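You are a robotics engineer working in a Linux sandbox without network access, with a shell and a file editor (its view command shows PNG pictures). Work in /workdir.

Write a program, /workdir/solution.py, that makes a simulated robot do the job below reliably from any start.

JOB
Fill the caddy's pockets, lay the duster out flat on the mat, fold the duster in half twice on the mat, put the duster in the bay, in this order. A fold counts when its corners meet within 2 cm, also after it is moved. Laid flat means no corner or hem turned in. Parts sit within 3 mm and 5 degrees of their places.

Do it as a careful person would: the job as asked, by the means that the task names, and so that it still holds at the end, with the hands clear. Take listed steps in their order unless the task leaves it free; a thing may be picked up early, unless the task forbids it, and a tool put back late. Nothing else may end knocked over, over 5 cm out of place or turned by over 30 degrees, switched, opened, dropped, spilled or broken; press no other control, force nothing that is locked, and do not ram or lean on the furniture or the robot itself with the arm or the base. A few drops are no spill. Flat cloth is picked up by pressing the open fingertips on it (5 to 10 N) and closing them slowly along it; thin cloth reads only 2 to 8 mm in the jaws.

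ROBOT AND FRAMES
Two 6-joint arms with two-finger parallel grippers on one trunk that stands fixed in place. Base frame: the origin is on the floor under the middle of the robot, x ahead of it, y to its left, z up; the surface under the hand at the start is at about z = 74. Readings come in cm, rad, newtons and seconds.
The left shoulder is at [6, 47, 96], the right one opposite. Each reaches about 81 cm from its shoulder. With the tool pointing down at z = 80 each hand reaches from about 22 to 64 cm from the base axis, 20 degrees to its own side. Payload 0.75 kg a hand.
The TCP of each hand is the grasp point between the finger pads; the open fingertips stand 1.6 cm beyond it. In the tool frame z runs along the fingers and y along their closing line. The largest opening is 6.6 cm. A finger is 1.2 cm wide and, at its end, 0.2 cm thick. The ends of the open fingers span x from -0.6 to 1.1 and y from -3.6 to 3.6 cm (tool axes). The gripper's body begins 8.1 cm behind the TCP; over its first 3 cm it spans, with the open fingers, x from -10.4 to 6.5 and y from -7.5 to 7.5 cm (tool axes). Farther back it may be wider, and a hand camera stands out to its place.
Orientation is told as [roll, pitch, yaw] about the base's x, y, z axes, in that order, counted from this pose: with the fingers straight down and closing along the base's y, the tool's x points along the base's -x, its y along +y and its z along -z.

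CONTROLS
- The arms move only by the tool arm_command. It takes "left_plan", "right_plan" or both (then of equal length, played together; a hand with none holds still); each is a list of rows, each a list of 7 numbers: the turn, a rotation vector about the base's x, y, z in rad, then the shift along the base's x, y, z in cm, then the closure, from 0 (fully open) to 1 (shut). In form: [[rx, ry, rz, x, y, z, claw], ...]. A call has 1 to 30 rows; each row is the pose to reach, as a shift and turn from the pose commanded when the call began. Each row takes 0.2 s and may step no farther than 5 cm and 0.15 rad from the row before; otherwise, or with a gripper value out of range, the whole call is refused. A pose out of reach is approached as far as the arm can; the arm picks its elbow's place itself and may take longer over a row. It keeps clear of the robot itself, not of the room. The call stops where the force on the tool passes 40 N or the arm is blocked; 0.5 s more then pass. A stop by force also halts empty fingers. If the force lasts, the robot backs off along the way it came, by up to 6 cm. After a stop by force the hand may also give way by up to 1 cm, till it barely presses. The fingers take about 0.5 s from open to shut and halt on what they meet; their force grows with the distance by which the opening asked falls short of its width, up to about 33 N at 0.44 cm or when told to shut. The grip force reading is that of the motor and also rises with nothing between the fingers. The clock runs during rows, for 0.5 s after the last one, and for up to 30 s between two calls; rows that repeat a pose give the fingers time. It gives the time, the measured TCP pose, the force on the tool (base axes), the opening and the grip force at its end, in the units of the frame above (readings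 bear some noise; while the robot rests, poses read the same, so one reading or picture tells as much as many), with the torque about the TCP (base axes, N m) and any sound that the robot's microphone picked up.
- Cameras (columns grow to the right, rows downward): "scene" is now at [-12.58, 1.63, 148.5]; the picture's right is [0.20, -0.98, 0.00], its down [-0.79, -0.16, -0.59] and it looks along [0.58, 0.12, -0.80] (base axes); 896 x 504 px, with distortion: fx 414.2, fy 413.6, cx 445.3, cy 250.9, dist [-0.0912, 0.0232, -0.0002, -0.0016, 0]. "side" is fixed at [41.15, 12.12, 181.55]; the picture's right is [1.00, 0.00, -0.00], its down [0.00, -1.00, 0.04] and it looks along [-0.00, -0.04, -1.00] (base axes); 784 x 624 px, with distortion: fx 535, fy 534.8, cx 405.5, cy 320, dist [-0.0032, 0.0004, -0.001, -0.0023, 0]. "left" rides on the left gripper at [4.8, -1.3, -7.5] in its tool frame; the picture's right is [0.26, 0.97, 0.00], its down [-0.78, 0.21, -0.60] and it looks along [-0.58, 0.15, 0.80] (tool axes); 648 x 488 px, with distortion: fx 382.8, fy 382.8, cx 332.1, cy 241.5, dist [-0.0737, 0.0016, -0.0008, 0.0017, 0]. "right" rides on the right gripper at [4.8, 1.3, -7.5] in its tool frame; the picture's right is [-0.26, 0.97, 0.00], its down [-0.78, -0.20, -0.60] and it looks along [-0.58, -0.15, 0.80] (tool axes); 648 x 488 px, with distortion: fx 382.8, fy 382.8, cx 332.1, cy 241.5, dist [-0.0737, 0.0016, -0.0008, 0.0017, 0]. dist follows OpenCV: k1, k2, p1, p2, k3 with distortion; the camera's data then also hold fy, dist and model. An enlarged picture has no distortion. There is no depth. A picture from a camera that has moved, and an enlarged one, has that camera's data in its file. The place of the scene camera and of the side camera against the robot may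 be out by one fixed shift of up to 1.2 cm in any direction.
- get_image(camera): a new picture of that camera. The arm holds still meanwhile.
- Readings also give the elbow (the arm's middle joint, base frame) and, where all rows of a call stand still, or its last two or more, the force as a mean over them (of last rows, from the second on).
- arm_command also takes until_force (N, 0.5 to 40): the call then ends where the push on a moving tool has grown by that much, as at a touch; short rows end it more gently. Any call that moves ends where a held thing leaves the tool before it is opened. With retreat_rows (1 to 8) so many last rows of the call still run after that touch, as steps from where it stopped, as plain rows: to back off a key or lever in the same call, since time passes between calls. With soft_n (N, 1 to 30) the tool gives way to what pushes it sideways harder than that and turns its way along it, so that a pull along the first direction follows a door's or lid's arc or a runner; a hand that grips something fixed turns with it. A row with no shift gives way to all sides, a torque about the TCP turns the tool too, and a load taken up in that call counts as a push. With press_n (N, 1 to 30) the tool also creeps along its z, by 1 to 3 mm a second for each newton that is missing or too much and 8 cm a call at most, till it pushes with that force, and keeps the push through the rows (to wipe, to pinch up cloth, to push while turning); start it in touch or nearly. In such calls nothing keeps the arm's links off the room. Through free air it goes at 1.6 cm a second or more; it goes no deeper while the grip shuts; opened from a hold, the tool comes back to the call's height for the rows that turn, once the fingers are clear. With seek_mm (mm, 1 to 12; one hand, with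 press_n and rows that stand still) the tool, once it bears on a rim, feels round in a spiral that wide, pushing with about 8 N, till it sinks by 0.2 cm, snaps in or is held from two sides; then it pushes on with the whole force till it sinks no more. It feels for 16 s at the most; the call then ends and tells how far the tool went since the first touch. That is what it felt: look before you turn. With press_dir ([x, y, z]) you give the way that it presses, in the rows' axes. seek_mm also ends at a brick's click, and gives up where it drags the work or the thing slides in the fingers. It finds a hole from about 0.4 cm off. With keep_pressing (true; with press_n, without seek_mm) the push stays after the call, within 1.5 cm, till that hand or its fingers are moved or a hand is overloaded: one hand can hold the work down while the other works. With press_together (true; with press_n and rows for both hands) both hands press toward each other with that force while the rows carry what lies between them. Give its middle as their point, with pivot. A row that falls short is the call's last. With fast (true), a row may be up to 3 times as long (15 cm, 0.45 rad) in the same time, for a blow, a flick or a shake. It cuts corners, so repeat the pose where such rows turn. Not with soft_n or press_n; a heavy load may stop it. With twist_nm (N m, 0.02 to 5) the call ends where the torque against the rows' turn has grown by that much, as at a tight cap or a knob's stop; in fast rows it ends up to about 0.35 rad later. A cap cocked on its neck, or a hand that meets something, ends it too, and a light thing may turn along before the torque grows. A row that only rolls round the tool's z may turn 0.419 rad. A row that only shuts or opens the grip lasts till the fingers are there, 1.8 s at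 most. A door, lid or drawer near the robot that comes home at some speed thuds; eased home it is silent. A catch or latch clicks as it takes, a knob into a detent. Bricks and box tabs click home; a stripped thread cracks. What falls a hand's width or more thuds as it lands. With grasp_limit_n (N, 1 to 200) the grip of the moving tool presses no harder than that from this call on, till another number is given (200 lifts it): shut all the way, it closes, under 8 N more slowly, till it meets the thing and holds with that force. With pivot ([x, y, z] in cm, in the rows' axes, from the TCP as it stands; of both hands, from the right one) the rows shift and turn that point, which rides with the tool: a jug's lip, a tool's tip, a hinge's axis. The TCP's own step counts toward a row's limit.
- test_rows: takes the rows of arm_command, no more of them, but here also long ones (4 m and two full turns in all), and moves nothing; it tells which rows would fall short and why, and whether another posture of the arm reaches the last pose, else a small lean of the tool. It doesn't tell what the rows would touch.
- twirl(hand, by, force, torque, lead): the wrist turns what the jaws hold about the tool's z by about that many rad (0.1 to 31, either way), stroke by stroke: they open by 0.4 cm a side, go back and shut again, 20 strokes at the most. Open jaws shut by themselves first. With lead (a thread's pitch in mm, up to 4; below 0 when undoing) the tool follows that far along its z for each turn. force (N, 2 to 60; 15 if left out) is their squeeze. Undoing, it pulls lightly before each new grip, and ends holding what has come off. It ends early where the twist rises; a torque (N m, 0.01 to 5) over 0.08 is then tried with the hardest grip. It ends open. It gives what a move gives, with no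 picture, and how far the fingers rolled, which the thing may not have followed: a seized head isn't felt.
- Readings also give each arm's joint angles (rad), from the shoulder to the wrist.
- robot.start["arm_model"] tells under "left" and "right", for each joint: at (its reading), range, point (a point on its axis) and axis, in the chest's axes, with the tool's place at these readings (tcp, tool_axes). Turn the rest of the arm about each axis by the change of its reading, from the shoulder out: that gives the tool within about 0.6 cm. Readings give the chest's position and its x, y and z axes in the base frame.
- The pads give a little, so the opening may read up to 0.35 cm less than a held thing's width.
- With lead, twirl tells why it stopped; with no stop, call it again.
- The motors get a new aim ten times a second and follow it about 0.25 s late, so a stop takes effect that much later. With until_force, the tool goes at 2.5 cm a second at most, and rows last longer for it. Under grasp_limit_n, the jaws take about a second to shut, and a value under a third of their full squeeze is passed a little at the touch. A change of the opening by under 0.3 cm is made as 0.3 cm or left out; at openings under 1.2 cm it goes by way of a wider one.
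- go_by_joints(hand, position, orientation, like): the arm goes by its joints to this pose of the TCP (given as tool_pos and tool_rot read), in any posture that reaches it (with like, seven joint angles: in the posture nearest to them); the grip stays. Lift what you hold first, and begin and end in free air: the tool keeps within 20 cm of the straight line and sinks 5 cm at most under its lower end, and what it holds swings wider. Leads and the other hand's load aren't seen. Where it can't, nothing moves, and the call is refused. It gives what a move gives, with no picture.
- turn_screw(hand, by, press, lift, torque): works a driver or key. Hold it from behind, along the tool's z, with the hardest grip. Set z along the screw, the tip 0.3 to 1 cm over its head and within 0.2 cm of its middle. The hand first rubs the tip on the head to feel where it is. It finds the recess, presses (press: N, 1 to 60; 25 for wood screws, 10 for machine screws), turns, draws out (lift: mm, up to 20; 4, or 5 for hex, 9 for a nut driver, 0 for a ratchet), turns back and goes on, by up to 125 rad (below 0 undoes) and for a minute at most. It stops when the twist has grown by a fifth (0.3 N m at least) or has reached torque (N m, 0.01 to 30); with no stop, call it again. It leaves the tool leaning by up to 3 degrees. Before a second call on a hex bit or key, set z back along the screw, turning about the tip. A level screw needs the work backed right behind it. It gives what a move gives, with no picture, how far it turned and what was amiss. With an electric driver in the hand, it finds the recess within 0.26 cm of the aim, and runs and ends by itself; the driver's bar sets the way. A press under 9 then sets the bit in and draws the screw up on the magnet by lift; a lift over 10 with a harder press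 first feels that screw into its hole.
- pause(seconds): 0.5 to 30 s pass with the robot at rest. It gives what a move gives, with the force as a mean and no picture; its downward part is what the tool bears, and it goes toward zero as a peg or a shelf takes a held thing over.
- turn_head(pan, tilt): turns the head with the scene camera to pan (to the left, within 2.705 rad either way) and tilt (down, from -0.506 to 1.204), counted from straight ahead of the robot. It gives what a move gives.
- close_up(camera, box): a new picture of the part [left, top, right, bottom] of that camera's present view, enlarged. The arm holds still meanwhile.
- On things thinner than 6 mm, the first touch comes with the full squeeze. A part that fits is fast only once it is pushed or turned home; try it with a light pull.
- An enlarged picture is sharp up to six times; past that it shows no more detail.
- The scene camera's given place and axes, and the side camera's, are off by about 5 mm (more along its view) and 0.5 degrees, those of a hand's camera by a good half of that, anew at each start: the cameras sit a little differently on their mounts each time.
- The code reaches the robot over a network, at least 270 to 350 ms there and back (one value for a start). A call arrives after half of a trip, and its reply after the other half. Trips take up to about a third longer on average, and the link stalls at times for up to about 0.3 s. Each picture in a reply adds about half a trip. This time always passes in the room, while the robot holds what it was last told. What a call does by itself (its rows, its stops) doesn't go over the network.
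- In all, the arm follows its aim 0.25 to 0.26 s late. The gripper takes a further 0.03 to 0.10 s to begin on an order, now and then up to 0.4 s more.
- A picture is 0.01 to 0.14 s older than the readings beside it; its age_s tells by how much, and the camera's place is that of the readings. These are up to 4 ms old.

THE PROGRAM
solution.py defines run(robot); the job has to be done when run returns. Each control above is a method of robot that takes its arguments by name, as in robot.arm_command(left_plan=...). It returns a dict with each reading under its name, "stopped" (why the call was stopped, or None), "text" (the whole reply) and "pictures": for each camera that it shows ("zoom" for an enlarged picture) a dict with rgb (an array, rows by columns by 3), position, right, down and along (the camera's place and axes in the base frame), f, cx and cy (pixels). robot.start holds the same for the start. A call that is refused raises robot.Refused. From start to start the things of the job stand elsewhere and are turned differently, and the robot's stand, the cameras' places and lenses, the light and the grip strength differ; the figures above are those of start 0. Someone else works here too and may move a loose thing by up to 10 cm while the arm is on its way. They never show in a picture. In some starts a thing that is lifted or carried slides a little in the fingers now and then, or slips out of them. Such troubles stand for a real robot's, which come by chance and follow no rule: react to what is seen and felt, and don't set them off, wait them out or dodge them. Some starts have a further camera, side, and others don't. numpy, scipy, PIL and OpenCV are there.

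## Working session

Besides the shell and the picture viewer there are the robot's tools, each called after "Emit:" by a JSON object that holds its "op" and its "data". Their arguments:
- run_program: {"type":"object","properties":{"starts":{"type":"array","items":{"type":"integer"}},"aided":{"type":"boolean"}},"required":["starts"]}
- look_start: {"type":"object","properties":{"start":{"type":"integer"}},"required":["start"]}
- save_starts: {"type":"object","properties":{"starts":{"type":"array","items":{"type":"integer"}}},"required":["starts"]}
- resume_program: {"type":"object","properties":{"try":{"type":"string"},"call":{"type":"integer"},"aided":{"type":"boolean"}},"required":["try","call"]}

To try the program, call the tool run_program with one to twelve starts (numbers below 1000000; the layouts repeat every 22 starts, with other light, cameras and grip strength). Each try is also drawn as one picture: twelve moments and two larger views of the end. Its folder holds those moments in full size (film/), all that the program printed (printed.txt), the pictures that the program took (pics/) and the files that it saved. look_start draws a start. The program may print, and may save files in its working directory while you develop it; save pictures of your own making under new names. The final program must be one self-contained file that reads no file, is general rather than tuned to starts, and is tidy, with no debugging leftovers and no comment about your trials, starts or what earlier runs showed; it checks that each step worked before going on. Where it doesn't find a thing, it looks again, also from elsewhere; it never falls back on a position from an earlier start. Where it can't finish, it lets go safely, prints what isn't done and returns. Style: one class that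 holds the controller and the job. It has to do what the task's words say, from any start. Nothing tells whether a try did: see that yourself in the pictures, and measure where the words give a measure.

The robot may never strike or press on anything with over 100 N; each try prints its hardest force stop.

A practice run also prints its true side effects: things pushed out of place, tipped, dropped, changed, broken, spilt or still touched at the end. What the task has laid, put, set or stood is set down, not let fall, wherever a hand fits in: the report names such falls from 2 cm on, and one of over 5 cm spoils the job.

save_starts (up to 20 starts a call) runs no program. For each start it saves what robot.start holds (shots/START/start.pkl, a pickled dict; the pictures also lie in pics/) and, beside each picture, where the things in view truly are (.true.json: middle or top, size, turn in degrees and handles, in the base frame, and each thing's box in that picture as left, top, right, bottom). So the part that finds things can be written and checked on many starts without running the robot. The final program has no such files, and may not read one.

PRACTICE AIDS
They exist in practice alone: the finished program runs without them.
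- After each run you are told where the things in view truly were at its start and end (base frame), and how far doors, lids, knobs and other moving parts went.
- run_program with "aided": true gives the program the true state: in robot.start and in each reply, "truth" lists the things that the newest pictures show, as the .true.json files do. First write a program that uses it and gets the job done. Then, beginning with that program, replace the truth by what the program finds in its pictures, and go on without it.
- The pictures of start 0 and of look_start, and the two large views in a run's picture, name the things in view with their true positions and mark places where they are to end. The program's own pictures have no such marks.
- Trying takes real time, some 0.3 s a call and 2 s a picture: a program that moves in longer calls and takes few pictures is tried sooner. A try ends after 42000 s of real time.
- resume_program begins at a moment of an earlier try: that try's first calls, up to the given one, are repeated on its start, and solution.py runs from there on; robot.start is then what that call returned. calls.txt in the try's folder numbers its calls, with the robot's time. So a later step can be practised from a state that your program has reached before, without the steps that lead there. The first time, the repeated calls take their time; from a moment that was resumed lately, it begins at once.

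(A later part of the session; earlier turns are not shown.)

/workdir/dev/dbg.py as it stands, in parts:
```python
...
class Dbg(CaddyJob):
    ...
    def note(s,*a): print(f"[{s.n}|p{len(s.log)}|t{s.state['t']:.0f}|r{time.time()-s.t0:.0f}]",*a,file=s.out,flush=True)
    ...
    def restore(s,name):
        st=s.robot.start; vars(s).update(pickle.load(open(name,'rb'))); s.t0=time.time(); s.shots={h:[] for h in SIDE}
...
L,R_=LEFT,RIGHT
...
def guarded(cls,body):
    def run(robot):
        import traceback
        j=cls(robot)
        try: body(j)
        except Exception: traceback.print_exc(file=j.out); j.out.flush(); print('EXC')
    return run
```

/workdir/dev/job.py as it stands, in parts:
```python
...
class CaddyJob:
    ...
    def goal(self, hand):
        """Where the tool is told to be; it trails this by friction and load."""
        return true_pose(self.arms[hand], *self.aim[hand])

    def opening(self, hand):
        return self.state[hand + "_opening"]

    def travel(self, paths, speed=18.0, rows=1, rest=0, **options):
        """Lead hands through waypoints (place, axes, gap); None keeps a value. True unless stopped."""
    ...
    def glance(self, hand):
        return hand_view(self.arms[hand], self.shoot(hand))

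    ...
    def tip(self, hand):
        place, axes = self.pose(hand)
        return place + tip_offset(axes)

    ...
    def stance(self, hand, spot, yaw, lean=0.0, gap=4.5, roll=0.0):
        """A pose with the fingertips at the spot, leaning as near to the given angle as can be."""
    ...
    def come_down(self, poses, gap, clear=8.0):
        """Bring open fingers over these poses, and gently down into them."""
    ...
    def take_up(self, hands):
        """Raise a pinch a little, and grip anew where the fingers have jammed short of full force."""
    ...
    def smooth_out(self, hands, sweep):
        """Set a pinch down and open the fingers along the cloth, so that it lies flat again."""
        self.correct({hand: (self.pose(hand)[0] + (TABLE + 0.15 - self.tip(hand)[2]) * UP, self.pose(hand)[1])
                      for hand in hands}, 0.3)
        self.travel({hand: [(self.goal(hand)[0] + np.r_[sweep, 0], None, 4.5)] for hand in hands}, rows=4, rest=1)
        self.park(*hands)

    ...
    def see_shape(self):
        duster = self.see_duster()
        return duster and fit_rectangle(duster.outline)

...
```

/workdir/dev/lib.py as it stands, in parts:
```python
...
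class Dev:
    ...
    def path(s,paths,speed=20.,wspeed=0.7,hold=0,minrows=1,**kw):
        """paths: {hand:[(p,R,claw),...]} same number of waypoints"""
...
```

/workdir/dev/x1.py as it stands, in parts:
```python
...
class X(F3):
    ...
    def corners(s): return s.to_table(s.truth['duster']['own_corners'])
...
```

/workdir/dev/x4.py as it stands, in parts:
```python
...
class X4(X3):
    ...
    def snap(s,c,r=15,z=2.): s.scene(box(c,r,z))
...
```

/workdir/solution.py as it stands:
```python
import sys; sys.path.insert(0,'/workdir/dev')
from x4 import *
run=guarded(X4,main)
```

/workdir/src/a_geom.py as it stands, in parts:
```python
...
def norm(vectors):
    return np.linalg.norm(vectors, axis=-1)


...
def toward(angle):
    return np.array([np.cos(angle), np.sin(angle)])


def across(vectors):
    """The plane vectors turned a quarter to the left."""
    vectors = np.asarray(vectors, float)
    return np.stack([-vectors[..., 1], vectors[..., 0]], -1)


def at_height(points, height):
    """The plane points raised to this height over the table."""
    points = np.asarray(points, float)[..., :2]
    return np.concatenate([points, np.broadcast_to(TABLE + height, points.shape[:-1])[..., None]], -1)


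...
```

```bash
cd /workdir; for r in 014 015 016 017 018 019; do echo == $r; cat runs/${r}*/solution.py | cut -c1-220 | head -30; cut -c1-170 runs/${r}*/log.txt | grep -v "  down\|  tips" | head -24; done | cut -c1-220 | head -230
```

```text
== 014
import sys; sys.path.insert(0,'/workdir/dev')
from cl2 import *
def body(j):
    j.restore('/workdir/runs/012_start13/state102.pkl'); j.resync(); C=j.dus(); h=R_; mat=j.mat.centre
    ml,mr=(C[2]+C[3])[:2]/2,(C[0]+C[1])[:2]/2; e=unit(ml-mr); n=across(e); c=(ml+mr)/2+7*n; a=heading(-n); j.note('c',c,a)
    j.note(soft(j,{h:(c,a)})); 
    j.go({h:[(c+y*e,z,a) for y,z in ((0,5),(0,11),(3,15.5))]},speed=10,rest=1); j.look('tent2'); j.show('up',h)
    j.go({h:[(c+y*e,z,a) for y,z in((-1,12),(-6,7.5),(-10,3.5),(-12,1.2))]},speed=10); j.look('laid2'); e3=np.r_[e,0]
    j.travel({h:[(j.goal(h)[0],None,2.5),(j.goal(h)[0]-3*e3+.5*UP,None,3.5),(j.goal(h)[0]-4*e3+7*UP,None)]},speed=8)
    j.away(h); C=j.look('fold2'); j.top(mat); j.save()
    m=C.mean(0)[:2]; edge=m+7*n-14*e; j.note('edge',edge)
    soft(j,{h:(edge+1.2*e,a)},gap=5.,roll=.1,slide=2.5*e,z=.4); j.glance(h)
    p=j.tip(h)[:2]
    j.go({h:[(p+y*e,z,a) for y,z in ((2,5),(8,12),(9,25))]},speed=10,rest=1); j.show('up',h); j.scene(np.vstack([box(p,18),box(p,18,25.)])); j.dus('hang')
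    bay=mat+[6,-46.5]
    j.go({h:[(p+9*e,29,a),(bay+[0,9],29,0.)]+[(bay+[0,y],z,0.) for y,z in((9,17),(5,12.5),(-4,3.5),(-5.5,1.6))]},speed=12); j.look('bay',bay,16)
    j.travel({h:[(j.goal(h)[0],None,2.5),(j.goal(h)[0]+[0,-1.5,.7],None,2.5),(j.goal(h)[0]+[0,-2,7],None)]},speed=8)
    j.park(h); j.look('end',bay,16)
run=guarded(Cl2,body)
[103|p0|t324|r2] duster  [[40.3, -21.9, 74.1], [42.4, -23.3, 74.1], [43.0, 6.5, 74.1], [38.7, 7.5, 74.1]] open 0.56 top 75.6
[103|p0|t324|r2] c [33.5  -8.37] 0.023616831440740633
[107|p0|t336|r54]   soft r: p=[34.27 -7.87 75.61] e=[ 0.27 -0.14 -0.19] F=[0.9, 0.7, 9.6] o=0.22 g=27.5
[107|p0|t336|r54] t: 336.5
left_tool_pos: [31.09, 36.48, 95.24]
left_tool_rot: [0.012, 0.021, -0.614]
left_wrist_force: [-0.2, -0.6, -1.8]
left_mean force: [0.69, -0.39, -0.99]
left_torque: [0.0, -0.02, 0.0]
left_opening: 3.05
left_grasp_force: 0.1
left_joint angles: [0.408, -0.202, 0.0, 2.162, -0.017, 1.201, -0.199]
left_elbow: [5.79, 47.1, 126.6]
right_tool_pos: [34.54, -6.91, 75.65]
right_tool_rot: [0.005, -0.058, 0.121]
right_wrist_force: [0.9, 0.7, 9.6]
right_mean force: [-0.99, -1.67, 6.74]
right_torque: [-0.07, 0.1, -0.04]
right_opening: 0.22
right_grasp_force: 27.5
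right_joint angles: [0.969, 0.745, 0.0, 1.487, -0.051, 0.869, 0.88]
right_elbow: [20.01, -26.6, 114.0]
right joints allow a turn about the tool's z of: [2.094, -3.84]
chest position: [-0.01, -0.0, 96.0]
== 015
import sys; sys.path.insert(0,'/workdir/dev')
from cl2 import *
def body(j):
    j.restore('/workdir/runs/008_start13/state74.pkl'); j.resync(); mat=j.mat.centre; cy=np.clip(0,mat[1]-3,mat[1]+3)
    j.away(L,R_); j.resync(); C=j.look('start')
    S=edge_spots(j,C,3,0); soft(j,S,gap=4.5,force=4,step=.7,least=.3); firm(j,L,R_); w=norm(S[L][0]-S[R_][0])+.8
    lay_pass(j,w,mat[0]+14,cy); C=j.look('flat'); j.save()
    fold1(j,C,cy,mat[0]-8); C=j.look('fold1'); j.save()
    ml,mr=(C[2]+C[3])[:2]/2,(C[0]+C[1])[:2]/2; e=unit(ml-mr); n=across(e); h=R_
    a=scoop(j,h,mr+7*n,e,pics=True); S=norm(ml-mr); c=(ml+mr)/2+7*n; r=S/2-2
    j.go({h:[(c-r*np.cos(t)*e,1.2+.85*r*np.sin(t),a) for t in np.linspace(0,np.pi,9)[1:]]},speed=10,rest=1); j.look('laid2'); j.show('laid',h); e3=np.r_[e,0]
    j.travel({h:[(j.goal(h)[0],None,2.5),(j.goal(h)[0]+3*e3+.5*UP,None,3.5),(j.goal(h)[0]+4*e3+7*UP,None)]},speed=8)
    j.away(h); C=j.look('fold2'); j.top(mat); j.save()
run=guarded(Cl2,body)
[78|p1|t254|r12] duster start [[33.9, -22.7, 74.1], [61.5, -13.6, 74.2], [52.9, 13.8, 74.1], [25.1, 4.7, 74.1]] open 0.98 top 75.0
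[78|p1|t254|r12]    pair [29.1, 28.7, 29.3, 28.8, 41.1, 40.7]
[82|p1|t270|r75]   soft l: p=[28.22  3.15 75.85] e=[ 0.13 -0.08 -0.49] F=[0.0, -0.2, 7.6] o=0.22 g=27.9 r: p=[ 35.9  -20.42  75.83] e=[ 0.02 -0.16 -0.14] F=[-0.9, -0.7, 6
[83|p1|t272|r83]   lift l: p=[27.91  3.6  76.45] e=[-0.18  0.36 -2.09] F=[2.7, -4.1, -2.5] o=0.19 g=27.6 r: p=[ 35.49 -20.61  76.96] e=[-0.38 -0.35 -1.21] F=[3.3, 2.1, -3
[85|p1|t277|r114] up l: p=[ 60.46   4.94 100.82] e=[-0.33 -0.42 -1.69] F=[-2.2, -0.4, 0.1] o=0.19 g=28.2 r: p=[ 60.95 -21.54 101.71] e=[-0.17  0.21 -1.07] F=[-5.7, -1.1, 
[85|p1|t277|r114] dz {'left': np.float64(1.6894346403172733), 'right': np.float64(1.0691261539136434)}
[88|p1|t284|r164]   unnip l: p=[32.03  4.86 75.89] e=[ 1.32  0.05 -0.26] F=[5.1, -2.8, 9.6] o=4.42 g=0.1 r: p=[ 31.5  -21.59  75.79] e=[ 0.79 -0.02  0.24] F=[4.8, 1.7, 10
[91|p2|t288|r179] duster flat [[28.5, -22.6, 74.1], [57.9, -23.2, 74.2], [58.2, 6.3, 74.1], [28.5, 6.5, 74.1]] open 1.0 top 74.7
[91|p2|t288|r179]    pair [29.4, 29.5, 29.7, 29.1, 41.4, 41.8]
[91|p2|t288|r179] saved state
[95|p2|t304|r271]   soft l: p=[42.87  3.53 75.98] e=[ 0.11 -0.   -1.24] F=[2.0, -1.4, 5.4] o=0.24 g=28.0 r: p=[ 43.11 -21.08  75.84] e=[ 0.05 -0.17 -0.7 ] F=[-1.0, -1.1, 
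[96|p2|t305|r284]   lift l: p=[42.38  3.95 76.24] e=[-0.39  0.41 -3.17] F=[4.1, -3.6, -3.6] o=0.22 g=28.4 r: p=[ 42.49 -21.34  76.6 ] e=[-0.57 -0.43 -2.15] F=[0.9, 0.0, -
[99|p3|t309|r319] duster tent [[52.5, -23.1, 75.2], [53.1, -23.1, 75.3], [53.8, 6.1, 74.4], [52.8, 6.2, 74.3]] open 0.09 top 89.9
[99|p3|t309|r319]    pair [0.6, 29.2, 1.0, 29.3, 29.2, 29.3]
[103|p4|t324|r409] duster fold1 [[48.2, -22.0, 74.5], [48.9, -21.8, 74.7], [48.2, 7.7, 74.2], [47.8, 7.7, 74.1]] open 0.51 top 75.7
[103|p4|t324|r409]    pair [0.8, 29.5, 0.4, 29.7, 29.7, 29.5]
[103|p4|t324|r409] saved state
[110|p6|t334|r449]    STOPPED stopped in row 3 (right hand): the held thing left the tool; the commanded pose is now the measured one
[110|p6|t334|r449]   scoop F 11.3 z 0.02 at [ 40.82 -20.96] moved [0.51 2.03] o 0.58
[111|p6|t335|r464]   lift r: p=[ 41.29 -19.22  77.17] e=[-0.33 -0.16 -0.7 ] F=[2.4, 1.8, -2.6] o=0.31 g=28.1
[114|p8|t342|r532] duster laid2 [[43.6, 2.8, 77.9], [44.9, 8.0, 78.4], [48.4, 5.2, 74.3], [48.0, 5.2, 74.1]] open 0.23 top 79.2
[114|p8|t342|r532]    pair [5.4, 6.1, 0.4, 6.3, 6.5, 6.0]
[114|p8|t342|r532] laid r: p=[40.41  4.91 76.55] e=[-0.01  0.07 -0.29] F=[1.9, 2.5, 0.4] o=0.29 g=27.7
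[117|p9|t347|r567] duster fold2 [[46.0, 2.0, 77.7], [45.0, 12.0, 74.1], [48.4, 5.3, 74.2], [48.1, 5.4, 74.1]] open 0.27 top 78.1
== 016
import sys; sys.path.insert(0,'/workdir/dev')
from cl2 import *
def body(j):
    j.restore('/workdir/runs/015_start13/state103.pkl'); j.resync(); C=j.dus(); h=R_; mat=j.mat.centre
    ml,mr=(C[2]+C[3])[:2]/2,(C[0]+C[1])[:2]/2; e=unit(ml-mr); n=across(e); c=(ml+mr)/2+7.2*n; a=heading(-n); j.note('c',c,a)
    feather(j,h,c,a,over=.08); j.glance(h); j.look('pinched'); firm(j,h)
    mfold2(j,h,c,e,a)
run=guarded(Cl2,body)
[104|p0|t326|r4] duster  [[48.2, -22.0, 74.5], [48.9, -21.8, 74.7], [48.2, 7.7, 74.2], [47.8, 7.7, 74.1]] open 0.51 top 75.7
[104|p0|t326|r4] c [40.47 -7.64] 0.02530548900602291
[127|p0|t352|r128]   feather zc -0.02 F 10.4 0.00/8.0 0.01/4.7 0.03/2.2 0.05/0.4 0.05/-0.4 0.07/-0.9 0.12/-1.6 0.30/-3.1 0.33/-2.7 0.35/-1.7 0.39/-1.3 0.37/-0.6 0.38/-0.6
[128|p0|t357|r170]   shut r: p=[40.82 -7.76 75.68] e=[ 0.11 -0.04  0.12] F=[-1.8, -2.3, 3.1] o=0.22 g=27.9
[130|p2|t357|r181] duster pinched [[47.9, -21.8, 74.6], [48.5, -20.2, 74.3], [48.5, 5.4, 74.1], [47.0, 7.3, 74.3]] open 0.48 top 76.3
[130|p2|t357|r181]    pair [1.7, 25.6, 2.4, 29.1, 27.2, 27.5]
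[131|p2|t359|r200]   lift r: p=[40.36 -8.26 75.99] e=[-0.35 -0.54 -1.77] F=[0.3, 1.3, -2.6] o=0.22 g=28.1
[134|p3|t363|r230] duster tent2 [[42.8, -14.9, 74.8], [48.2, -4.7, 76.4], [46.9, -1.3, 76.3], [44.3, 3.2, 74.4]] open 0.2 top 91.2
[134|p3|t363|r230]    pair [11.7, 3.6, 5.5, 18.2, 14.3, 9.0]
[134|p3|t363|r230] up r: p=[40.98 -4.73 91.05] e=[ 0.29 -0.1  -0.1 ] F=[-4.6, -5.9, -0.9] o=0.22 g=27.9
[138|p4|t371|r288] duster fold2 [[43.2, -16.5, 74.1], [47.0, -7.8, 74.1], [46.3, -5.9, 74.1], [36.6, 0.6, 74.5]] open 0.25 top 80.0
[138|p4|t371|r288]    pair [9.5, 2.0, 11.7, 18.3, 11.0, 13.4]
[138|p4|t371|r288] saved state
== 017
import sys; sys.path.insert(0,'/workdir/dev')
from cl2 import *
def body(j):
    j.restore('/workdir/runs/015_start13/state103.pkl'); j.resync(); C=j.dus(); h=R_; mat=j.mat.centre
    ml,mr=(C[2]+C[3])[:2]/2,(C[0]+C[1])[:2]/2; e=unit(ml-mr); n=across(e); m=(ml+mr)/2; a=heading(-n)
    soft(j,{h:(m+13.0*n,a)},gap=6.5,force=4,step=.6); j.glance(h); j.look('pinched',m+7*n,17)
    j.aim[h]=(j.reading(h)[0]-1.*UP,j.aim[h][1])
    j.shift(h,4.5*UP,speed=6); j.show('lift',h); j.look('lifted',m+7*n,17); j.shift(h,-3.5*UP,speed=6)
    j.move(h,gap=2.); j.shift(h,6*UP); j.away(h); j.look('released',m+7*n,17); j.save()
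    j.carry({h:[(m+8*n,6,a)]})
    straddle(j,h,m+7.3*n,a,4.5,.45); j.glance(h); j.look('zip',m+7*n,17); firm(j,h)
    mfold2(j,h,m+7.3*n,e,a)
run=guarded(Cl2,body)
[104|p0|t326|r3] duster  [[48.2, -22.0, 74.5], [48.9, -21.8, 74.7], [48.2, 7.7, 74.2], [47.8, 7.7, 74.1]] open 0.51 top 75.7
[108|p0|t339|r85]   soft r: p=[35.26 -7.38 75.62] e=[ 0.29  0.11 -0.35] F=[1.0, 1.0, 6.8] o=0.46 g=27.5
[110|p2|t339|r95] duster pinched [[46.2, -21.4, 74.5], [46.8, -21.3, 74.7], [46.8, 7.8, 74.2], [46.5, 7.9, 74.1]] open 0.49 top 75.9
[110|p2|t339|r95]    pair [0.6, 29.1, 0.3, 29.3, 29.2, 29.2]
[111|p2|t342|r109] lift r: p=[34.82 -8.1  78.01] e=[-0.45 -0.75 -1.13] F=[0.9, 1.4, -2.3] o=0.43 g=28.5
[112|p3|t342|r113] duster lifted [[46.4, -21.3, 74.6], [46.9, -21.1, 74.7], [45.9, 6.6, 74.2], [45.6, 6.7, 74.1]] open 0.47 top 78.3
[112|p3|t342|r113]    pair [0.5, 27.7, 0.3, 28.0, 27.9, 27.8]
[117|p4|t348|r143] duster released [[46.1, -21.5, 74.5], [46.7, -21.4, 74.7], [46.1, 7.5, 74.2], [45.8, 7.6, 74.1]] open 0.48 top 77.2
[117|p4|t348|r143]    pair [0.6, 28.9, 0.3, 29.1, 29.0, 29.0]
[117|p4|t348|r143] saved state
[121|p4|t357|r163]   straddle [40.41 -7.71 74.45] [-3.3, -3.9, 1.7]
[122|p4|t365|r210]   shut r: p=[40.81 -7.6  76.  ] e=[-0.23 -0.32  0.33] F=[-2.3, -2.7, 1.5] o=0.46 g=27.9
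[124|p6|t365|r217] duster zip [[46.5, -20.8, 74.5], [47.0, -20.7, 74.7], [46.6, 6.8, 74.2], [46.3, 6.9, 74.1]] open 0.46 top 77.4
[124|p6|t365|r217]    pair [0.5, 27.5, 0.3, 27.7, 27.6, 27.6]
[125|p6|t368|r228]   lift r: p=[40.41 -8.   76.69] e=[-0.62 -0.72 -1.19] F=[1.1, 0.6, -3.2] o=0.46 g=28.1
[128|p7|t371|r257] duster tent2 [[46.8, -6.1, 76.0], [46.3, -6.8, 76.4], [47.2, -3.5, 76.4], [46.3, -3.8, 75.9]] open 0.08 top 91.8
[128|p7|t371|r257]    pair [0.9, 3.4, 1.1, 2.4, 2.7, 3.0]
[128|p7|t371|r257] up r: p=[40.44 -4.78 91.39] e=[-0.15 -0.14  0.24] F=[-4.1, -5.5, -1.0] o=0.46 g=28.1
[132|p8|t380|r296] duster fold2 [[46.5, -6.2, 74.2], [46.0, -7.2, 74.1], [46.7, -5.7, 74.4], [46.1, -5.6, 74.3]] open 0.26 top 76.1
[132|p8|t380|r296]    pair [1.1, 1.7, 0.6, 0.7, 0.6, 1.6]
[132|p8|t380|r296] saved state
== 018
import sys; sys.path.insert(0,'/workdir/dev')
from cl2 import *
def body(j):
    j.restore('/workdir/runs/017_start13/state132.pkl'); j.resync(); C=j.dus(); h=R_; mat=j.mat.centre
    v=j.scene(box([40.5,-13.9],14))
    # packet outline from the yellow silhouette
    m=colours(v); Y=((m.hue>35)&(m.hue<62)&(m.sat>.5)&(m.val>50)).astype(np.uint8)
    P=on_level(v,np.argwhere(Y)[::7,::-1].astype(float),.4)[:,:2].astype(np.float32)
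    r=cv2.minAreaRect(P); B=cv2.boxPoints(r); j.note('rect',r,B)
    B=B[np.argsort(B[:,1])][:2]; edge=B.mean(0); inward=unit(np.array(r[0])-edge); j.note('edge',edge,inward)
    yaw=scoop(j,h,edge,inward,gap=4.5,outside=.8,roll=.11,pics=True); j.note('yaw',yaw)
    t=j.tip(h)[:2]
    j.go({h:[(t+y*inward,z,yaw) for y,z in ((1,5),(5,12),(9,17),(9,20))]},speed=10); j.show('up',h); j.look('hang',t+5*inward,20); j.save()
    bay=j.to_table(j.truth['bay']['top'])[:2]; j.note('bay',bay)
    j.go({h:[(bay+[0,20],22,0.),(bay+[0,9],20,0.)]},speed=14,rest=3); j.look('over',bay,20)
    dz=level(j,{h:(bay+[0,8],17.,0.)})[h]
    j.go({h:[(bay+[0,y],z+dz,0.) for y,z in((5,14),(-4.5,4.5),(-6.3,1.8))]},speed=8); j.look('down',bay,20); j.save()
    j.travel({h:[(j.goal(h)[0],None,2.5),(j.goal(h)[0]+[0,-1.,.3],None,3.5),(j.goal(h)[0]+[0,-1.5,7],None)]},speed=6)
    j.away(h); j.look('bay',bay,15)
run=guarded(Cl2,body)
[133|p0|t381|r2] duster  [[46.5, -6.2, 74.2], [46.0, -7.2, 74.1], [46.7, -5.7, 74.4], [46.1, -5.6, 74.3]] open 0.26 top 76.1
[134|p1|t381|r4] rect ((40.1982421875, -14.355280876159668), (16.321430206298828, 15.437241554260254), 7.250983238220215) [[ 31.13  -7.73]
 [ 33.08 -23.04]
 [ 49.27 -20.98]
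 [ 47.32  -5.67]]
[134|p1|t381|r4] edge [ 41.17 -22.01] [-0.13  0.99]
[141|p3|t392|r56]   scoop F 13.6 z 0.10 at [ 41.   -20.61] moved [0.52 2.05] o 0.72
[142|p3|t394|r74]   lift r: p=[ 41.15 -18.64  76.69] e=[-0.49 -0.56 -0.82] F=[2.1, 2.1, -1.6] o=0.43 g=28.4
[143|p4|t394|r77] yaw 0.12655342975226502
[144|p4|t397|r108] up r: p=[39.88 -9.84 94.89] e=[-0.09 -0.3  -0.76] F=[-1.8, -3.5, -1.3] o=0.41 g=27.9
[145|p5|t397|r111] duster hang [[47.1, -8.8, 80.5], [46.7, -10.4, 80.5], [45.3, -5.8, 82.1], [45.0, -8.2, 80.0]] open 0.09 top 95.4
[145|p5|t397|r111]    pair [1.6, 5.1, 3.2, 2.2, 3.8, 2.8]
[145|p5|t397|r111] saved state
[145|p5|t397|r111] bay [ 50.33 -57.84]
[147|p6|t402|r150] duster over [[57.1, -48.3, 80.2], [56.5, -49.7, 80.1], [55.2, -44.8, 81.9], [54.8, -47.1, 79.7]] open 0.08 top 95.1
[147|p6|t402|r150]    pair [1.5, 5.4, 3.2, 2.6, 4.3, 3.1]
[150|p7|t408|r207] duster down [[57.9, -56.4, 74.6], [57.0, -56.6, 74.5], [56.4, -54.7, 77.8], [56.9, -55.7, 75.4]] open 0.2 top 79.1
[150|p7|t408|r207]    pair [0.9, 3.9, 2.6, 1.5, 3.9, 1.3]
[150|p7|t408|r207] saved state
[153|p8|t414|r233] duster bay [[57.9, -56.3, 74.6], [57.0, -56.5, 74.5], [55.7, -54.2, 78.1], [57.0, -55.6, 75.4]] open 0.22 top 79.1
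[153|p8|t414|r233]    pair [0.9, 4.5, 3.3, 1.4, 4.6, 1.3]
== 019
import sys; sys.path.insert(0,'/workdir/dev')
from cl2 import *
def body(j):
    j.restore('/workdir/runs/017_start13/state132.pkl'); j.resync(); h=R_
    for name,to in (('spare lock relay',[30,-23]),('pocket line tester',[32,-76])):
        t=j.truth[name]; p=j.to_table(t['centre']); yaw=j.face(h,p[:2],np.radians(t['yaw'])); z=max(1.2,2*(p[2]-74)-3.)
        j.carry({h:[(j.tip(h),18,yaw),(p,18,yaw),(p,z,yaw)]},rest=1); j.move(h,gap=0.,rest=2); j.show(name,h)
        j.carry({h:[(p,18,yaw),(to,18,yaw),(to,z+.5,yaw)]},rest=1); j.move(h,gap=6.5,rest=2); j.shift(h,14*UP)
    j.away(h); j.save('a.pkl')
    edge=np.array([41.17,-22.01]); inward=unit([-.13,.99])
    yaw=scoop(j,h,edge,inward,gap=4.5,outside=.8,roll=.11); j.note('yaw',yaw); j.save('b.pkl')
    t=j.tip(h)[:2]; bay=j.to_table(j.truth['bay']['top'])[:2]; j.note('bay',bay)
    j.look('scooped',t+5*inward,14)
    j.go({h:[(t+[2,-3],4,yaw),([bay[0],t[1]-12],6,0.1),(bay+[0,17],7,0.)]},speed=10); j.look('drag',bay+[0,22],16)
    j.go({h:[(bay+[0,5],7,0.)]},speed=10); j.look('rim',bay+[0,8],16)
    j.go({h:[(bay+[0,-2],5,0.),(bay+[0,-6.],2.,0.)]},speed=8); j.look('down',bay,16); j.save('c.pkl')
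    j.travel({h:[(j.goal(h)[0],None,2.5),(j.goal(h)[0]+[0,-1.,.3],None,3.5),(j.goal(h)[0]+[0,-1.5,7],None)]},speed=6)
    j.park(h); j.look('bay',bay,15)
run=guarded(Cl2,body)
[135|p0|t389|r20] spare lock relay r: p=[ 45.25 -34.17  77.11] e=[-0.21 -0.02  0.26] F=[0.5, 0.3, 6.6] o=2.21 g=27.8
[141|p0|t408|r63] pocket line tester r: p=[ 42.75 -41.44  79.89] e=[-0.09 -0.05  0.44] F=[-0.1, -0.7, 8.6] o=2.52 g=28.0
[145|p0|t420|r88] saved state
[149|p0|t429|r120]   scoop F 14.0 z 0.13 at [ 40.76 -20.62] moved [0.67 2.03] o 0.84
[150|p0|t430|r130]   lift r: p=[ 41.03 -18.65  76.66] e=[-0.37 -0.51 -0.79] F=[2.4, 1.0, -1.0] o=0.62 g=15.6
[150|p0|t430|r130] yaw 0.13056609479962766
[150|p0|t430|r130] saved state
[150|p0|t430|r130] bay [ 50.33 -57.84]
[151|p1|t430|r134] duster scooped [[48.5, -6.4, 74.2], [48.0, -7.3, 74.1], [48.8, -6.1, 74.5], [48.2, -5.8, 74.4]] open 0.23 top 77.3
[151|p1|t430|r134]    pair [1.0, 1.5, 0.7, 0.7, 0.5, 1.5]
[153|p2|t435|r172] duster drag [[58.3, -32.4, 74.2], [57.8, -33.1, 74.1], [58.7, -32.3, 74.3], [58.1, -32.0, 74.3]] open 0.19 top 82.3
[153|p2|t435|r172]    pair [0.9, 1.2, 0.7, 0.5, 0.4, 1.2]
[155|p3|t437|r195] duster rim [[57.8, -43.2, 74.1], [57.4, -43.6, 74.1], [58.4, -43.1, 75.0], [57.7, -42.7, 74.7]] open 0.21 top 82.3
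[155|p3|t437|r195]    pair [0.6, 1.4, 0.9, 0.8, 1.1, 1.1]
[157|p4|t440|r223] duster down [[58.4, -52.5, 74.6], [58.0, -52.8, 74.5], [58.9, -52.8, 75.0], [58.5, -52.5, 75.0]] open 0.23 top 78.2
[157|p4|t440|r223]    pair [0.5, 1.0, 0.5, 0.4, 0.7, 0.8]
[157|p4|t440|r223] saved state
[160|p5|t446|r248] duster bay [[58.4, -52.5, 74.6], [58.0, -52.8, 74.5], [58.9, -52.7, 75.0], [58.5, -52.4, 74.9]] open 0.26 top 76.3
[160|p5|t446|r248]    pair [0.5, 1.0, 0.5, 0.3, 0.7, 0.8]
```

```bash
cd /workdir; grep -hE "FOLD1|ERR (hang1|held1|fold1)" runs/048*/log.txt runs/049*/log.txt | sed 's/\[[0-9]*|[^]]*\]//' | awk '/FOLD1/{printf "\n%s",$0;next}{sub(/ *ERR /,""); printf " | %s",$0}' | sed 's/  */ /g' | sort | cut -c1-200; echo; grep -hE "FOLD2|ERR (hang2|swept|held2|fold2|redo)|REDO" runs/048*/log.txt runs/049*/log.txt | sed 's/\[[0-9]*|[^]]*\]//; s/  */ /g' | cut -c1-130
```

```text
 FOLD1 d h | hang1 [-0.05 -2.8 -2.4 ] [-0.38 -1.01 -0.1 ] top 17.7 | held1 [ 1.52 -1.27 -0.4 ] [-1.97 -1.64 0. ] top 3.6 | fold1 [ 1.32 -1.27 -0.4 ] [-1.87 -1.54 0.1 ] top 2.6
 FOLD1 d h | hang1 [-0.5 -0.3 0.2] [-0.4 0.2 0.2] top 17.8 | held1 [-0.8 -0.4 -0.2] [-1.2 -0.1 0. ] top 3.6 | fold1 [-0.9 -0.4 -0.2] [-1.2 -0.1 0. ] top 1.9
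 FOLD1 d h | hang1 [-0.7 -0.6 -0.2] [-0.9 0.2 0.2] top 17.8 | held1 [-0.6 -0.1 0. ] [-1.3 -0.2 -0.6] top 3.9 | fold1 [-0.6 -0.2 0. ] [-1.3 -0.2 -0.6] top 1.9
 FOLD1 d h | hang1 [-0.81 0.59 -0.3 ] [-1.21 1.19 -0.1 ] top 18.4 | held1 [-0.91 0.79 0. ] [-0.61 0.59 -0.2 ] top 3.6 | fold1 [-0.91 0.79 0. ] [-0.71 0.69 -0.2 ] top 2.0
 FOLD1 d h | hang1 [-1.9 2.1 4.2] [-1.7 2.1 -0.3] top 17.5 | held1 [-2. 5.4 0. ] [-1.8 2.1 -0.1] top 3.6 | fold1 [-2.2 5.4 0. ] [-1.8 2.1 -0.1] top 2.1
 FOLD1 d n | hang1 [-7.51 1.15 0.9 ] [-1.5 -0.01 0.5 ] top 18.6 | held1 [-0.5 -0.2 -0.1] [-1.4 -0.31 -0.4 ] top 3.8 | fold1 [-0.5 -0.2 -0.1] [-1.4 -0.41 -0.4 ] top 2.0
 FOLD1 d s | hang1 [-1.3 -0.2 0.2] [-0.7 -0. -0.3] top 17.9 | held1 [-1.7 0.2 -0.1] [-0.7 -0.1 -0.7] top 3.7 | fold1 [-1.7 0.2 -0.1] [-0.8 -0.2 -0.8] top 1.9
 FOLD1 v h | hang1 [-0.21 -2.8 0.2 ] [-2.2 -0.99 0.4 ] top 17.4 | held1 [-2.9 -0.39 0. ] [-2.3 -0.59 -0.4 ] top 3.6 | fold1 [-2.9 -0.39 0. ] [-2.3 -0.59 -0.5 ] top 2.1
 FOLD1 v h | hang1 [-0.3 -0.7 -0.3] [-1. -0.7 0.1] top 17.5 | held1 [-0.5 -0.5 -0.1] [-0.8 -0.8 0. ] top 3.6 | fold1 [-0.4 -0.5 -0.1] [-0.8 -0.7 0. ] top 1.9
 FOLD1 v h | hang1 [-0.9 0.09 -0.2 ] [-1.9 -0.22 0. ] top 17.8 | held1 [-0.6 0.09 0. ] [-1.39 -0.52 -0.4 ] top 3.6 | fold1 [-0.7 0.19 0. ] [-1.29 -0.51 -0.4 ] top 2.0
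 FOLD1 v h | hang1 [-0.9 0.8 -0.7] [-2.3 1.2 -0.3] top 17.8 | held1 [-0.2 1.7 -1.3] [ 0. 0.8 -0.6] top 3.4 | fold1 [-0.3 1.7 -1.3] [-0.1 0.8 -0.5] top 1.9
 FOLD1 v h | hang1 [-1.1 0.8 -0.8] [-1.5 -0.4 0.2] top 17.7 | held1 [-0.2 0.9 -0.2] [-0.7 -0.3 -0.1] top 3.8 | fold1 [-0.3 0.8 -0.2] [-0.7 -0.3 -0.1] top 1.8
 FOLD1 v h | hang1 [-1.2 0.59 -0.7 ] [-2.11 1.09 0.1 ] top 18.1 | held1 [-1.11 1.59 -1.2 ] [-1.01 0.99 -0.8 ] top 4.1 | fold1 [-1.01 1.49 -1.2 ] [-1.01 0.99 -0.8 ] top 1.9
 FOLD1 v h | hang1 [-1.69 -1.61 0.3 ] [-3.08 -2.42 1.6 ] top 18.0 | held1 [-1.19 -1.31 0. ] [-3.79 -1.63 -0.6 ] top 4.2 | fold1 [-1.19 -1.41 0. ] [-3.89 -1.63 -0.6 ] top 2.1
 FOLD1 v h | hang1 [-1.73 3.69 -1.9 ] [-0.49 -1.5 -0.1 ] top 17.9 | held1 [-1.13 3.09 0.5 ] [-0.49 -1.2 -0.6 ] top 4.0 | fold1 [-1.02 2.89 0.6 ] [-0.39 -1.1 -0.6 ] top 2.3
 FOLD1 v h | hang1 [-2.71 5.55 -3.2 ] [-3.08 -1.16 -0.1 ] top 17.6 | held1 [2.62 4.25 0.4 ] [-0.68 -1.21 0. ] top 3.5 | fold1 [2.94 3.36 0.1 ] [-0.58 -1.31 0. ] top 3.6
 FOLD1 v h | hang1 [-3.6 -0.51 -0.4 ] [-2.9 -1.01 0.2 ] top 18.1 | held1 [-1.2 -0.6 -0.7] [-0.8 -1. 0. ] top 4.1 | fold1 [-1.2 -0.5 -0.8] [-0.9 -1. 0. ] top 2.1
 FOLD1 v h | hang1 [-3.6 1.29 0.4 ] [-0.8 0.8 -0.1] top 17.7 | held1 [-1. 1. -0.4] [-0.3 0.7 -0.1] top 3.8 | fold1 [-1. 1.1 -0.4] [-0.3 0.7 -0.1] top 2.0
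 FOLD1 v h | hang1 [-5.58 -2.45 -0.4 ] [-2.1 -0.42 -0.3 ] top 17.9 | held1 [-2.28 -2.42 -0.6 ] [-1.7 -0.51 0. ] top 3.7 | fold1 [-2.38 -2.32 -0.6 ] [-1.8 -0.51 0. ] top 2.1
 FOLD1 v h | hang1 [0. 0.1 0.4] [-0.79 1.71 -0.1 ] top 18.1 | held1 [-1.6 0.21 0.6 ] [-1.1 -0.09 -0.1 ] top 3.9 | fold1 [-1.6 0.21 0.6 ] [-1.1 -0.09 -0.1 ] top 2.0
 FOLD1 v h | hang1 [0.49 1. 1.7 ] [-2.19 -1.41 -1.3 ] top 17.9 | held1 [-2.61 0.88 -0.6 ] [-1.19 -0.91 -1.6 ] top 3.7 | fold1 [-2.71 0.88 -0.4 ] [-1.09 -0.91 -1.6 ] top 3.9
 FOLD1 v l | hang1 [-0.51 1.19 -0.1 ] [-3.53 2.66 -0.5 ] top 17.8 | held1 [-3.71 0.96 0. ] [-0.83 2.69 -0.3 ] top 3.7 | fold1 [-3.81 0.76 0. ] [-1.13 2.59 -0.3 ] top 2.7
 FOLD1 v l | hang1 [-0.7 -0.11 -0.3 ] [-0.2 -0.1 -0.3] top 17.4 | held1 [-0.29 -0.41 -0.2 ] [-0.99 -0.42 0. ] top 3.6 | fold1 [-0.19 -0.3 -0.2 ] [-0.99 -0.32 0. ] top 1.9
 FOLD1 v l | hang1 [-1. 1.5 0.2] [-2.7 2.4 -2.2] top 17.4 | held1 [-1.1 1. 0. ] [-0.3 1.4 -0.2] top 3.3 | fold1 [-1.1 1.2 0. ] [-0.8 1.3 -0.1] top 2.1
 FOLD1 v l | hang1 [-2.9 0.6 -0.9] [-1.7 0.3 0.2] top 18.4 | held1 [-0.5 0.3 0. ] [-0.5 0. -0.2] top 3.8 | fold1 [-0.5 0.2 0. ] [-0.5 0. -0.2] top 1.9
 FOLD1 v l | hang1 [0.24 2.91 4.1 ] [-3.6 5.23 -2.2 ] top 17.7 | held1 [-6.18 3.98 0. ] [-0.5 5.39 -0.1 ] top 3.2 | fold1 [-5.98 4.09 0. ] [ 0.2 5.4 -0.1] top 2.3

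 FOLD2 c l
 ERR hang2 max 3.7 top 20.0 | top [-2.5 2.6 0.6] | in-top [-1.9 2.1 -1.2] | in-bot [-1.1 1.6 -1.2]
 ERR swept max 2.1 top 11.9 | top [-1.5 1. 0.4] | in-top [-0.7 2. 0. ] | in-bot [-0.5 1.5 0. ]
 ERR held2 max 2.2 top 5.0 | top [-1.6 0.8 0.5] | in-top [-0.9 2. 0. ] | in-bot [-0.7 1.4 0. ]
 ERR fold2 max 2.1 top 2.6 | top [-1.5 0.5 0.4] | in-top [-1. 1.8 -0.1] | in-bot [-0.7 1.4 -0.1]
 FOLD2 a h
 ERR hang2 max 3.2 top 19.1 | top [0.28 2. 0.2 ] | in-top [-1. 0.49 -1.8 ] | in-bot [-0.1 0.1 -2.3]
 ERR swept max 4.2 top 12.9 | top [0.18 2. 0.3 ] | in-top [-0.73 4.09 -0.1 ] | in-bot [-0.02 3. -0.1 ]
 ERR held2 max 3.6 top 5.4 | top [0.09 1.3 0.8 ] | in-top [-1.13 3.39 -0.2 ] | in-bot [-0.42 2.8 0. ]
 ERR fold2 max 3.6 top 3.8 | top [0.09 1.3 0.8 ] | in-top [-1.13 3.39 -0.2 ] | in-bot [-0.32 2.8 0. ]
 FOLD2 b h
 ERR hang2 max 4.7 top 21.1 | top [0.77 4.61 0.8 ] | in-top [ 0.38 3.7 -0.3 ] | in-bot [ 0.28 2.7 -0.4 ]
 ERR swept max 1.6 top 10.4 | top [0.29 1.3 0.3 ] | in-top [-0.21 1.6 0.3 ] | in-bot [-0.71 1.1 0.1 ]
 ERR held2 max 1.6 top 5.6 | top [0.09 1. 0.3 ] | in-top [-0.31 1.5 0.3 ] | in-bot [-0.71 1. 0.1 ]
 ERR fold2 max 1.6 top 2.1 | top [0.09 1. 0.3 ] | in-top [-0.31 1.5 0.3 ] | in-bot [-0.71 1. 0.1 ]
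 FOLD2 c h
 ERR hang2 max 2.9 top 20.2 | top [-0. 2. 0.9] | in-top [-0.3 1.1 0. ] | in-bot [ 0.1 1. -1.8]
 ERR swept max 3.2 top 12.2 | top [-0. 3.2 0.1] | in-top [-0.5 2.6 0. ] | in-bot [0.1 1.8 0. ]
 ERR held2 max 3.2 top 4.7 | top [-0. 3.2 0.4] | in-top [-0.2 2.8 0.2] | in-bot [0.7 2.5 0.2]
 ERR fold2 max 3.0 top 2.8 | top [-0. 3. 0.4] | in-top [-0.3 2.6 0.2] | in-bot [0.6 2.4 0.2]
 FOLD2 a l
 ERR hang2 max 19.4 top 18.9 | top [2.6 2.9 2. ] | in-top [ 5.9 1.1 -4.1] | in-bot [ -5.79 -13.6 -3.9 ]
 ERR swept max 20.2 top 9.9 | top [0.6 0.9 1.1] | in-top [2.9 4.1 0.3] | in-bot [ -5.49 -14.3 0.1 ]
 ERR held2 max 21.9 top 5.3 | top [-0.1 -0. 0.6] | in-top [-0.21 7.9 0. ] | in-bot [ -6.59 -13.01 0. ]
 ERR fold2 max 22.0 top 5.3 | top [-0.2 -1.1 0.4] | in-top [-0.31 8.7 0. ] | in-bot [ -6.59 -12.41 0. ]
 FOLD2 c h
 ERR hang2 max 6.5 top 19.1 | top [-2.95 4.37 -1.8 ] | in-top [-4.05 4.26 -2.8 ] | in-bot [-0.52 1.99 0.2 ]
 ERR swept max 7.1 top 13.0 | top [-3.06 5.97 0.1 ] | in-top [-3.77 6.06 0. ] | in-bot [-1. 0.39 1.4 ]
 ERR held2 max 6.3 top 5.3 | top [-3.45 4.36 -0.1 ] | in-top [-3.85 4.96 -0.1 ] | in-bot [-1.3 -0.01 1.3 ]
 ERR fold2 max 6.3 top 2.8 | top [-3.45 4.16 -0.2 ] | in-top [-3.95 4.86 -0.3 ] | in-bot [-1.3 -0.01 1.1 ]
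 FOLD2 a l
 ERR hang2 max 12.6 top 20.5 | top [-7.1 10.27 -2. ] | in-top [-5.44 7.4 -3. ] | in-bot [-1.42 1.07 -1.7 ]
 ERR swept max 6.1 top 12.4 | top [-3.2 5.14 0. ] | in-top [-3.52 1.23 0.3 ] | in-bot [-1.63 1.57 0. ]
 ERR held2 max 4.3 top 3.8 | top [-3.05 2.84 1.2 ] | in-top [-3.62 0.83 0.3 ] | in-bot [-1.82 1.27 0.1 ]
 ERR fold2 max 4.4 top 2.5 | top [-3.15 2.74 1.3 ] | in-top [-3.62 0.83 0.3 ] | in-bot [-1.82 1.27 0.2 ]
 FOLD2 b h
 ERR hang2 max 5.7 top 20.1 | top [-4.26 3.32 -1.7 ] | in-top [-1.25 2.58 -2.1 ] | in-bot [ 0.48 1.01 -1.9 ]
 ERR swept max 3.3 top 11.7 | top [1.95 2.64 0.2 ] | in-top [1.65 2.53 0.1 ] | in-bot [1.37 1.83 0. ]
 ERR held2 max 2.6 top 5.6 | top [1.06 2.22 0.7 ] | in-top [0.55 2.51 0. ] | in-bot [0.57 1.71 0. ]
 ERR fold2 max 2.5 top 3.8 | top [1.16 2.12 0.4 ] | in-top [0.65 2.41 0. ] | in-bot [0.57 1.71 0. ]
 FOLD2 c l
 ERR hang2 max 2.7 top 19.9 | top [1.4 1.7 0.4] | in-top [-0.91 2.5 -0.5 ] | in-bot [0.4 0.4 0.2]
 ERR swept max 3.1 top 13.9 | top [1.8 0.8 0. ] | in-top [-1.11 2. 0. ] | in-bot [0.3 0.3 0.1]
 ERR held2 max 3.2 top 6.0 | top [1.4 1.1 0.2] | in-top [-1.71 1.9 0. ] | in-bot [0.2 0.4 0.2]
 ERR fold2 max 3.1 top 2.4 | top [1.2 1.1 0.2] | in-top [-1.81 1.9 0. ] | in-bot [0.1 0.3 0.2]
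 FOLD2 a h
 ERR hang2 max 2.6 top 18.4 | top [0.7 1.6 0.6] | in-top [-1.2 1. -1. ] | in-bot [-0.8 0.5 -0.5]
 ERR swept max 2.5 top 13.4 | top [1.2 1.1 0. ] | in-top [-0.51 2.4 0. ] | in-bot [-0.4 1.3 0. ]
 ERR held2 max 2.5 top 4.5 | top [0.5 1. 0.4] | in-top [-0.91 2.3 0.5 ] | in-bot [-0.6 1.2 0.1]
 ERR fold2 max 2.5 top 2.5 | top [0.4 0.8 0.5] | in-top [-0.91 2.3 0.6 ] | in-bot [-0.7 1.2 0.1]
 FOLD2 a h
 ERR hang2 max 19.2 top 17.6 | top [-1.91 0.68 -0.2 ] | in-top [-1.04 2.99 -2.7 ] | in-bot [ 1.19 -16.09 -2.6 ]
 ERR swept max 19.6 top 11.0 | top [-0.51 0.59 -0.7 ] | in-top [-1.47 5.68 -0.7 ] | in-bot [ 1.36 -13.68 -0.6 ]
 ERR held2 max 20.4 top 5.9 | top [-0.31 0.9 -0.4 ] | in-top [-3.61 8.76 -3. ] | in-bot [ 0.83 -11.19 -3. ]
 ERR fold2 max 20.2 top 4.3 | top [-0.21 0.8 -0.5 ] | in-top [-4.1 8.15 -2.5 ] | in-bot [ 0.44 -11.5 -2.5 ]
 FOLD2 b l
 ERR hang2 max 7.2 top 23.0 | top [3.02 6.19 0.6 ] | in-top [ 0.61 3.1 -0.7 ] | in-bot [-2. 1.41 -1.2 ]
 ERR swept max 2.2 top 11.5 | top [-0.29 2.2 0. ] | in-top [-0.69 1.9 0. ] | in-bot [0.1 1.1 0. ]
 ERR held2 max 2.1 top 6.1 | top [-0.69 2. 0.2 ] | in-top [-0.99 1.7 0.1 ] | in-bot [-0.1 1. 0.1]
 ERR fold2 max 2.1 top 2.6 | top [-0.79 1.9 0.2 ] | in-top [-1.09 1.7 0.1 ] | in-bot [-0.2 1. 0. ]
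 FOLD2 c h
 ERR hang2 max 8.9 top 21.0 | top [2.03 8.69 0.5 ] | in-top [ 0.93 8.5 -0.6 ] | in-bot [ 1.3 0.9 -0.1]
 ERR swept max 3.6 top 11.1 | top [0.31 3.6 0.1 ] | in-top [0.41 3.4 0.1 ] | in-bot [0.71 2.7 0. ]
 ERR held2 max 3.1 top 3.9 | top [-0.69 3. 0.3 ] | in-top [-0.49 2.8 0. ] | in-bot [-0.09 2.3 0. ]
 ERR fold2 max 3.0 top 2.3 | top [-0.69 2.9 0.3 ] | in-top [-0.49 2.8 0. ] | in-bot [-0.09 2.2 0. ]
 FOLD2 (5.5, 11) 3 0.7 x
 ERR hang2 max 26.5 top 20.2 | top [-1.2 6.7 -0.6] | in-top [ 2.2 9.3 -7.1] | in-bot [-12.61 -12.59 -5.9 ]
 ERR fold2 max 26.6 top 4.2 | top [0.2 2.5 2.2] | in-top [ 0.01 15.7 -0.2 ] | in-bot [-17.9 -3.89 1.5 ]
 FOLD2 (4.5, 8, 11.5) 0 0 x
 ERR hang2 max 24.7 top 19.7 | top [-1.3 -0.71 -1.1 ] | in-top [-0.93 3.79 -7.4 ] | in-bot [ -8.17 -19.86 -7.6 ]
 ERR fold2 max 21.4 top 6.1 | top [-2.11 1.29 0. ] | in-top [-4.51 16.27 0.1 ] | in-bot [-14.38 -2.7 0. ]
 FOLD2 (5.5, 11) 3 0 x
 ERR hang2 max 2.5 top 20.3 | top [0.19 1. 0.5 ] | in-top [ 0.09 1. -0.2 ] | in-bot [-1.7 0.28 -1. ]
 ERR fold2 max 3.2 top 2.7 | top [-0.22 2.2 0.2 ] | in-top [-0.33 2.5 0. ] | in-bot [-1.83 2.58 0. ]
 REDO 4.0 0 y
 ERR hang2 max 3.3 top 18.2 | top [-0.23 3. 0.5 ] | in-top [-0.23 3.2 -0.7 ] | in-bot [-1.42 1.68 -1.2 ]
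 ERR redo max 3.4 top 2.5 | top [-0.93 2.49 0.3 ] | in-top [-0.63 3.09 0.1 ] | in-bot [-1.53 3.08 0.1 ]
 REDO 2.0 0.7 y
 ERR hang2 max 4.2 top 18.5 | top [0.36 3.5 1.8 ] | in-top [0.76 4.01 0.8 ] | in-bot [ 0.08 1.7 -0.2 ]
 ERR redo max 1.8 top 2.1 | top [ 0.41 -0.5 0.6 ] | in-top [0.8 0.41 0.8 ] | in-bot [-0.31 1. 0. ]
 FOLD2 (5.5, 11) 3 0 x
 ERR hang2 max 6.0 top 21.2 | top [1.79 4.4 3.6 ] | in-top [2.1 0.71 0.8 ] | in-bot [0.2 0.8 0.2]
 ERR fold2 max 3.5 top 2.2 | top [ 2.2 -0.99 0.7 ] | in-top [2.2 0.91 0.1 ] | in-bot [-0.8 0.8 0.1]
 REDO 4.0 0.7 x
 ERR hang2 max 3.9 top 19.7 | top [1.8 1.1 3.3] | in-top [ 0.9 -0.2 0.3] | in-bot [0.3 0.6 0. ]
 ERR redo max 5.1 top 2.7 | top [ 4.9 -0.39 0.5 ] | in-top [4.9 1.51 0. ] | in-bot [ 1.4 -0.4 0. ]
 REDO 4.0 0 x
 ERR hang2 max 11.8 top 19.7 | top [ 1.3 -1.8 3.1] | in-top [ 0.93 -9.4 -5.9 ] | in-bot [-0.88 -9.1 -4.7 ]
 ERR redo max 8.0 top 3.1 | top [-0.9 -1.3 0.3] | in-top [-7.21 2.68 0. ] | in-bot [-7.9 1.48 0. ]
 FOLD2 (4.5, 8, 11.5) 2.5 0 y
 ERR hang2 max 29.4 top 19.0 | top [ 2.89 4.91 -0.3 ] | in-top [ 1.77 10.7 -7.5 ] | in-bot [ -9.76 -16.33 -7.7 ]
 ERR fold2 max 26.3 top 3.8 | top [1.19 4. 0.7 ] | in-top [ 1.65 19.8 0. ] | in-bot [-10.19 -3.63 0. ]
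 FOLD2 (4.5, 8, 11.5) 0 0 x
 ERR hang2 max 16.7 top 20.3 | top [-4.29 1.23 0.6 ] | in-top [-3.27 -9.08 -6.8 ] | in-bot [ -1.9 -13.49 -7. ]
 ERR fold2 max 9.6 top 5.8 | top [-0.91 -1.89 -0.2 ] | in-top [-8.47 3.96 -0.4 ] | in-bot [-7.01 -1.65 -0.5 ]
```

```bash
cd /workdir; ls runs/050_start14/*.pkl; cat > dev/y1.py <<'E'
from x4 import *
class Y(X4):
    def hard(s,h,spot,yaw,force,gap=4.5,step=.65,lean=0.,hold=4,slide=0.):
        pose=s.stance(h,at_height(spot,.3),yaw,lean,gap); s.come_down({h:pose},gap); C0=s.corners()
        place=s.goal(h)[0]; steps=[gap]*hold+list(np.arange(gap-step,1.6,-step))+[1.3,.55,0.]
        s.travel({h:[(place+slide*pose[1][:,1]*(gap-g)/2,None,g) for g in steps]},press_n=force,press_dir=[0,0,-1]); F=s.state[h+'_wrist_force'][2]; o=s.opening(h); z=s.tip(h)[2]-74
        s.take_up([h]); s.glance(h); s.snap(spot,18); C=s.corners(); d=lambda C,k:norm(C[k[0]]-C[k[1]])
        s.note('HARD',force,gap,step,slide,'F',F,'z %.2f'%z,'o',o,s.opening(h),'lower %.1f>%.1f upper %.1f>%.1f'%(d(C0,s.near),d(C,s.near),d(C0,s.far),d(C,s.far)))
        return pose
def back(j,f): j.restore(f); j.note('restored')
E
cat > solution.py <<'E'
import sys; sys.path.insert(0,'/workdir/dev')
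from y1 import *
def body(j):
    back(j,'/workdir/runs/050_start14/s81.pkl'); sh=j.see_shape(); out=toward(sh.yaw); j.note(sh.centre,sh.size)
    for dy,dx,force,step in ((0,3.5,20,.4),(-7.3,3.5,12,.4),(7.3,3.5,12,.2),(0,-1,28,.4)):
        sh=j.see_shape(); h=L if sh.centre[1]+dy>3 else R_
        j.hard(h,sh.centre+dx*out+dy*across(out),sh.yaw,force,step=step,hold=6); j.smooth_out([h],[0,0])
    j.see_shape()
run=guarded(Y,body)
E
grep -n "def restore" -A3 dev/dbg.py; sed -n 80,84p runs/050_start14/calls.txt
```

```text
runs/050_start14/log.pkl
runs/050_start14/s16.pkl
runs/050_start14/s3.pkl
runs/050_start14/s32.pkl
runs/050_start14/s50.pkl
runs/050_start14/s74.pkl
runs/050_start14/s81.pkl
32:    def restore(s,name):
33-        st=s.robot.start; vars(s).update(pickle.load(open(name,'rb'))); s.t0=time.time(); s.shots={h:[] for h in SIDE}
34-    def off(s):
35-        "table frame minus true frame, at the mat"
80 201.2 s arm_command
81 201.6 s close_up
82 204.7 s arm_command
83 210.1 s arm_command
84 211.5 s arm_command
```

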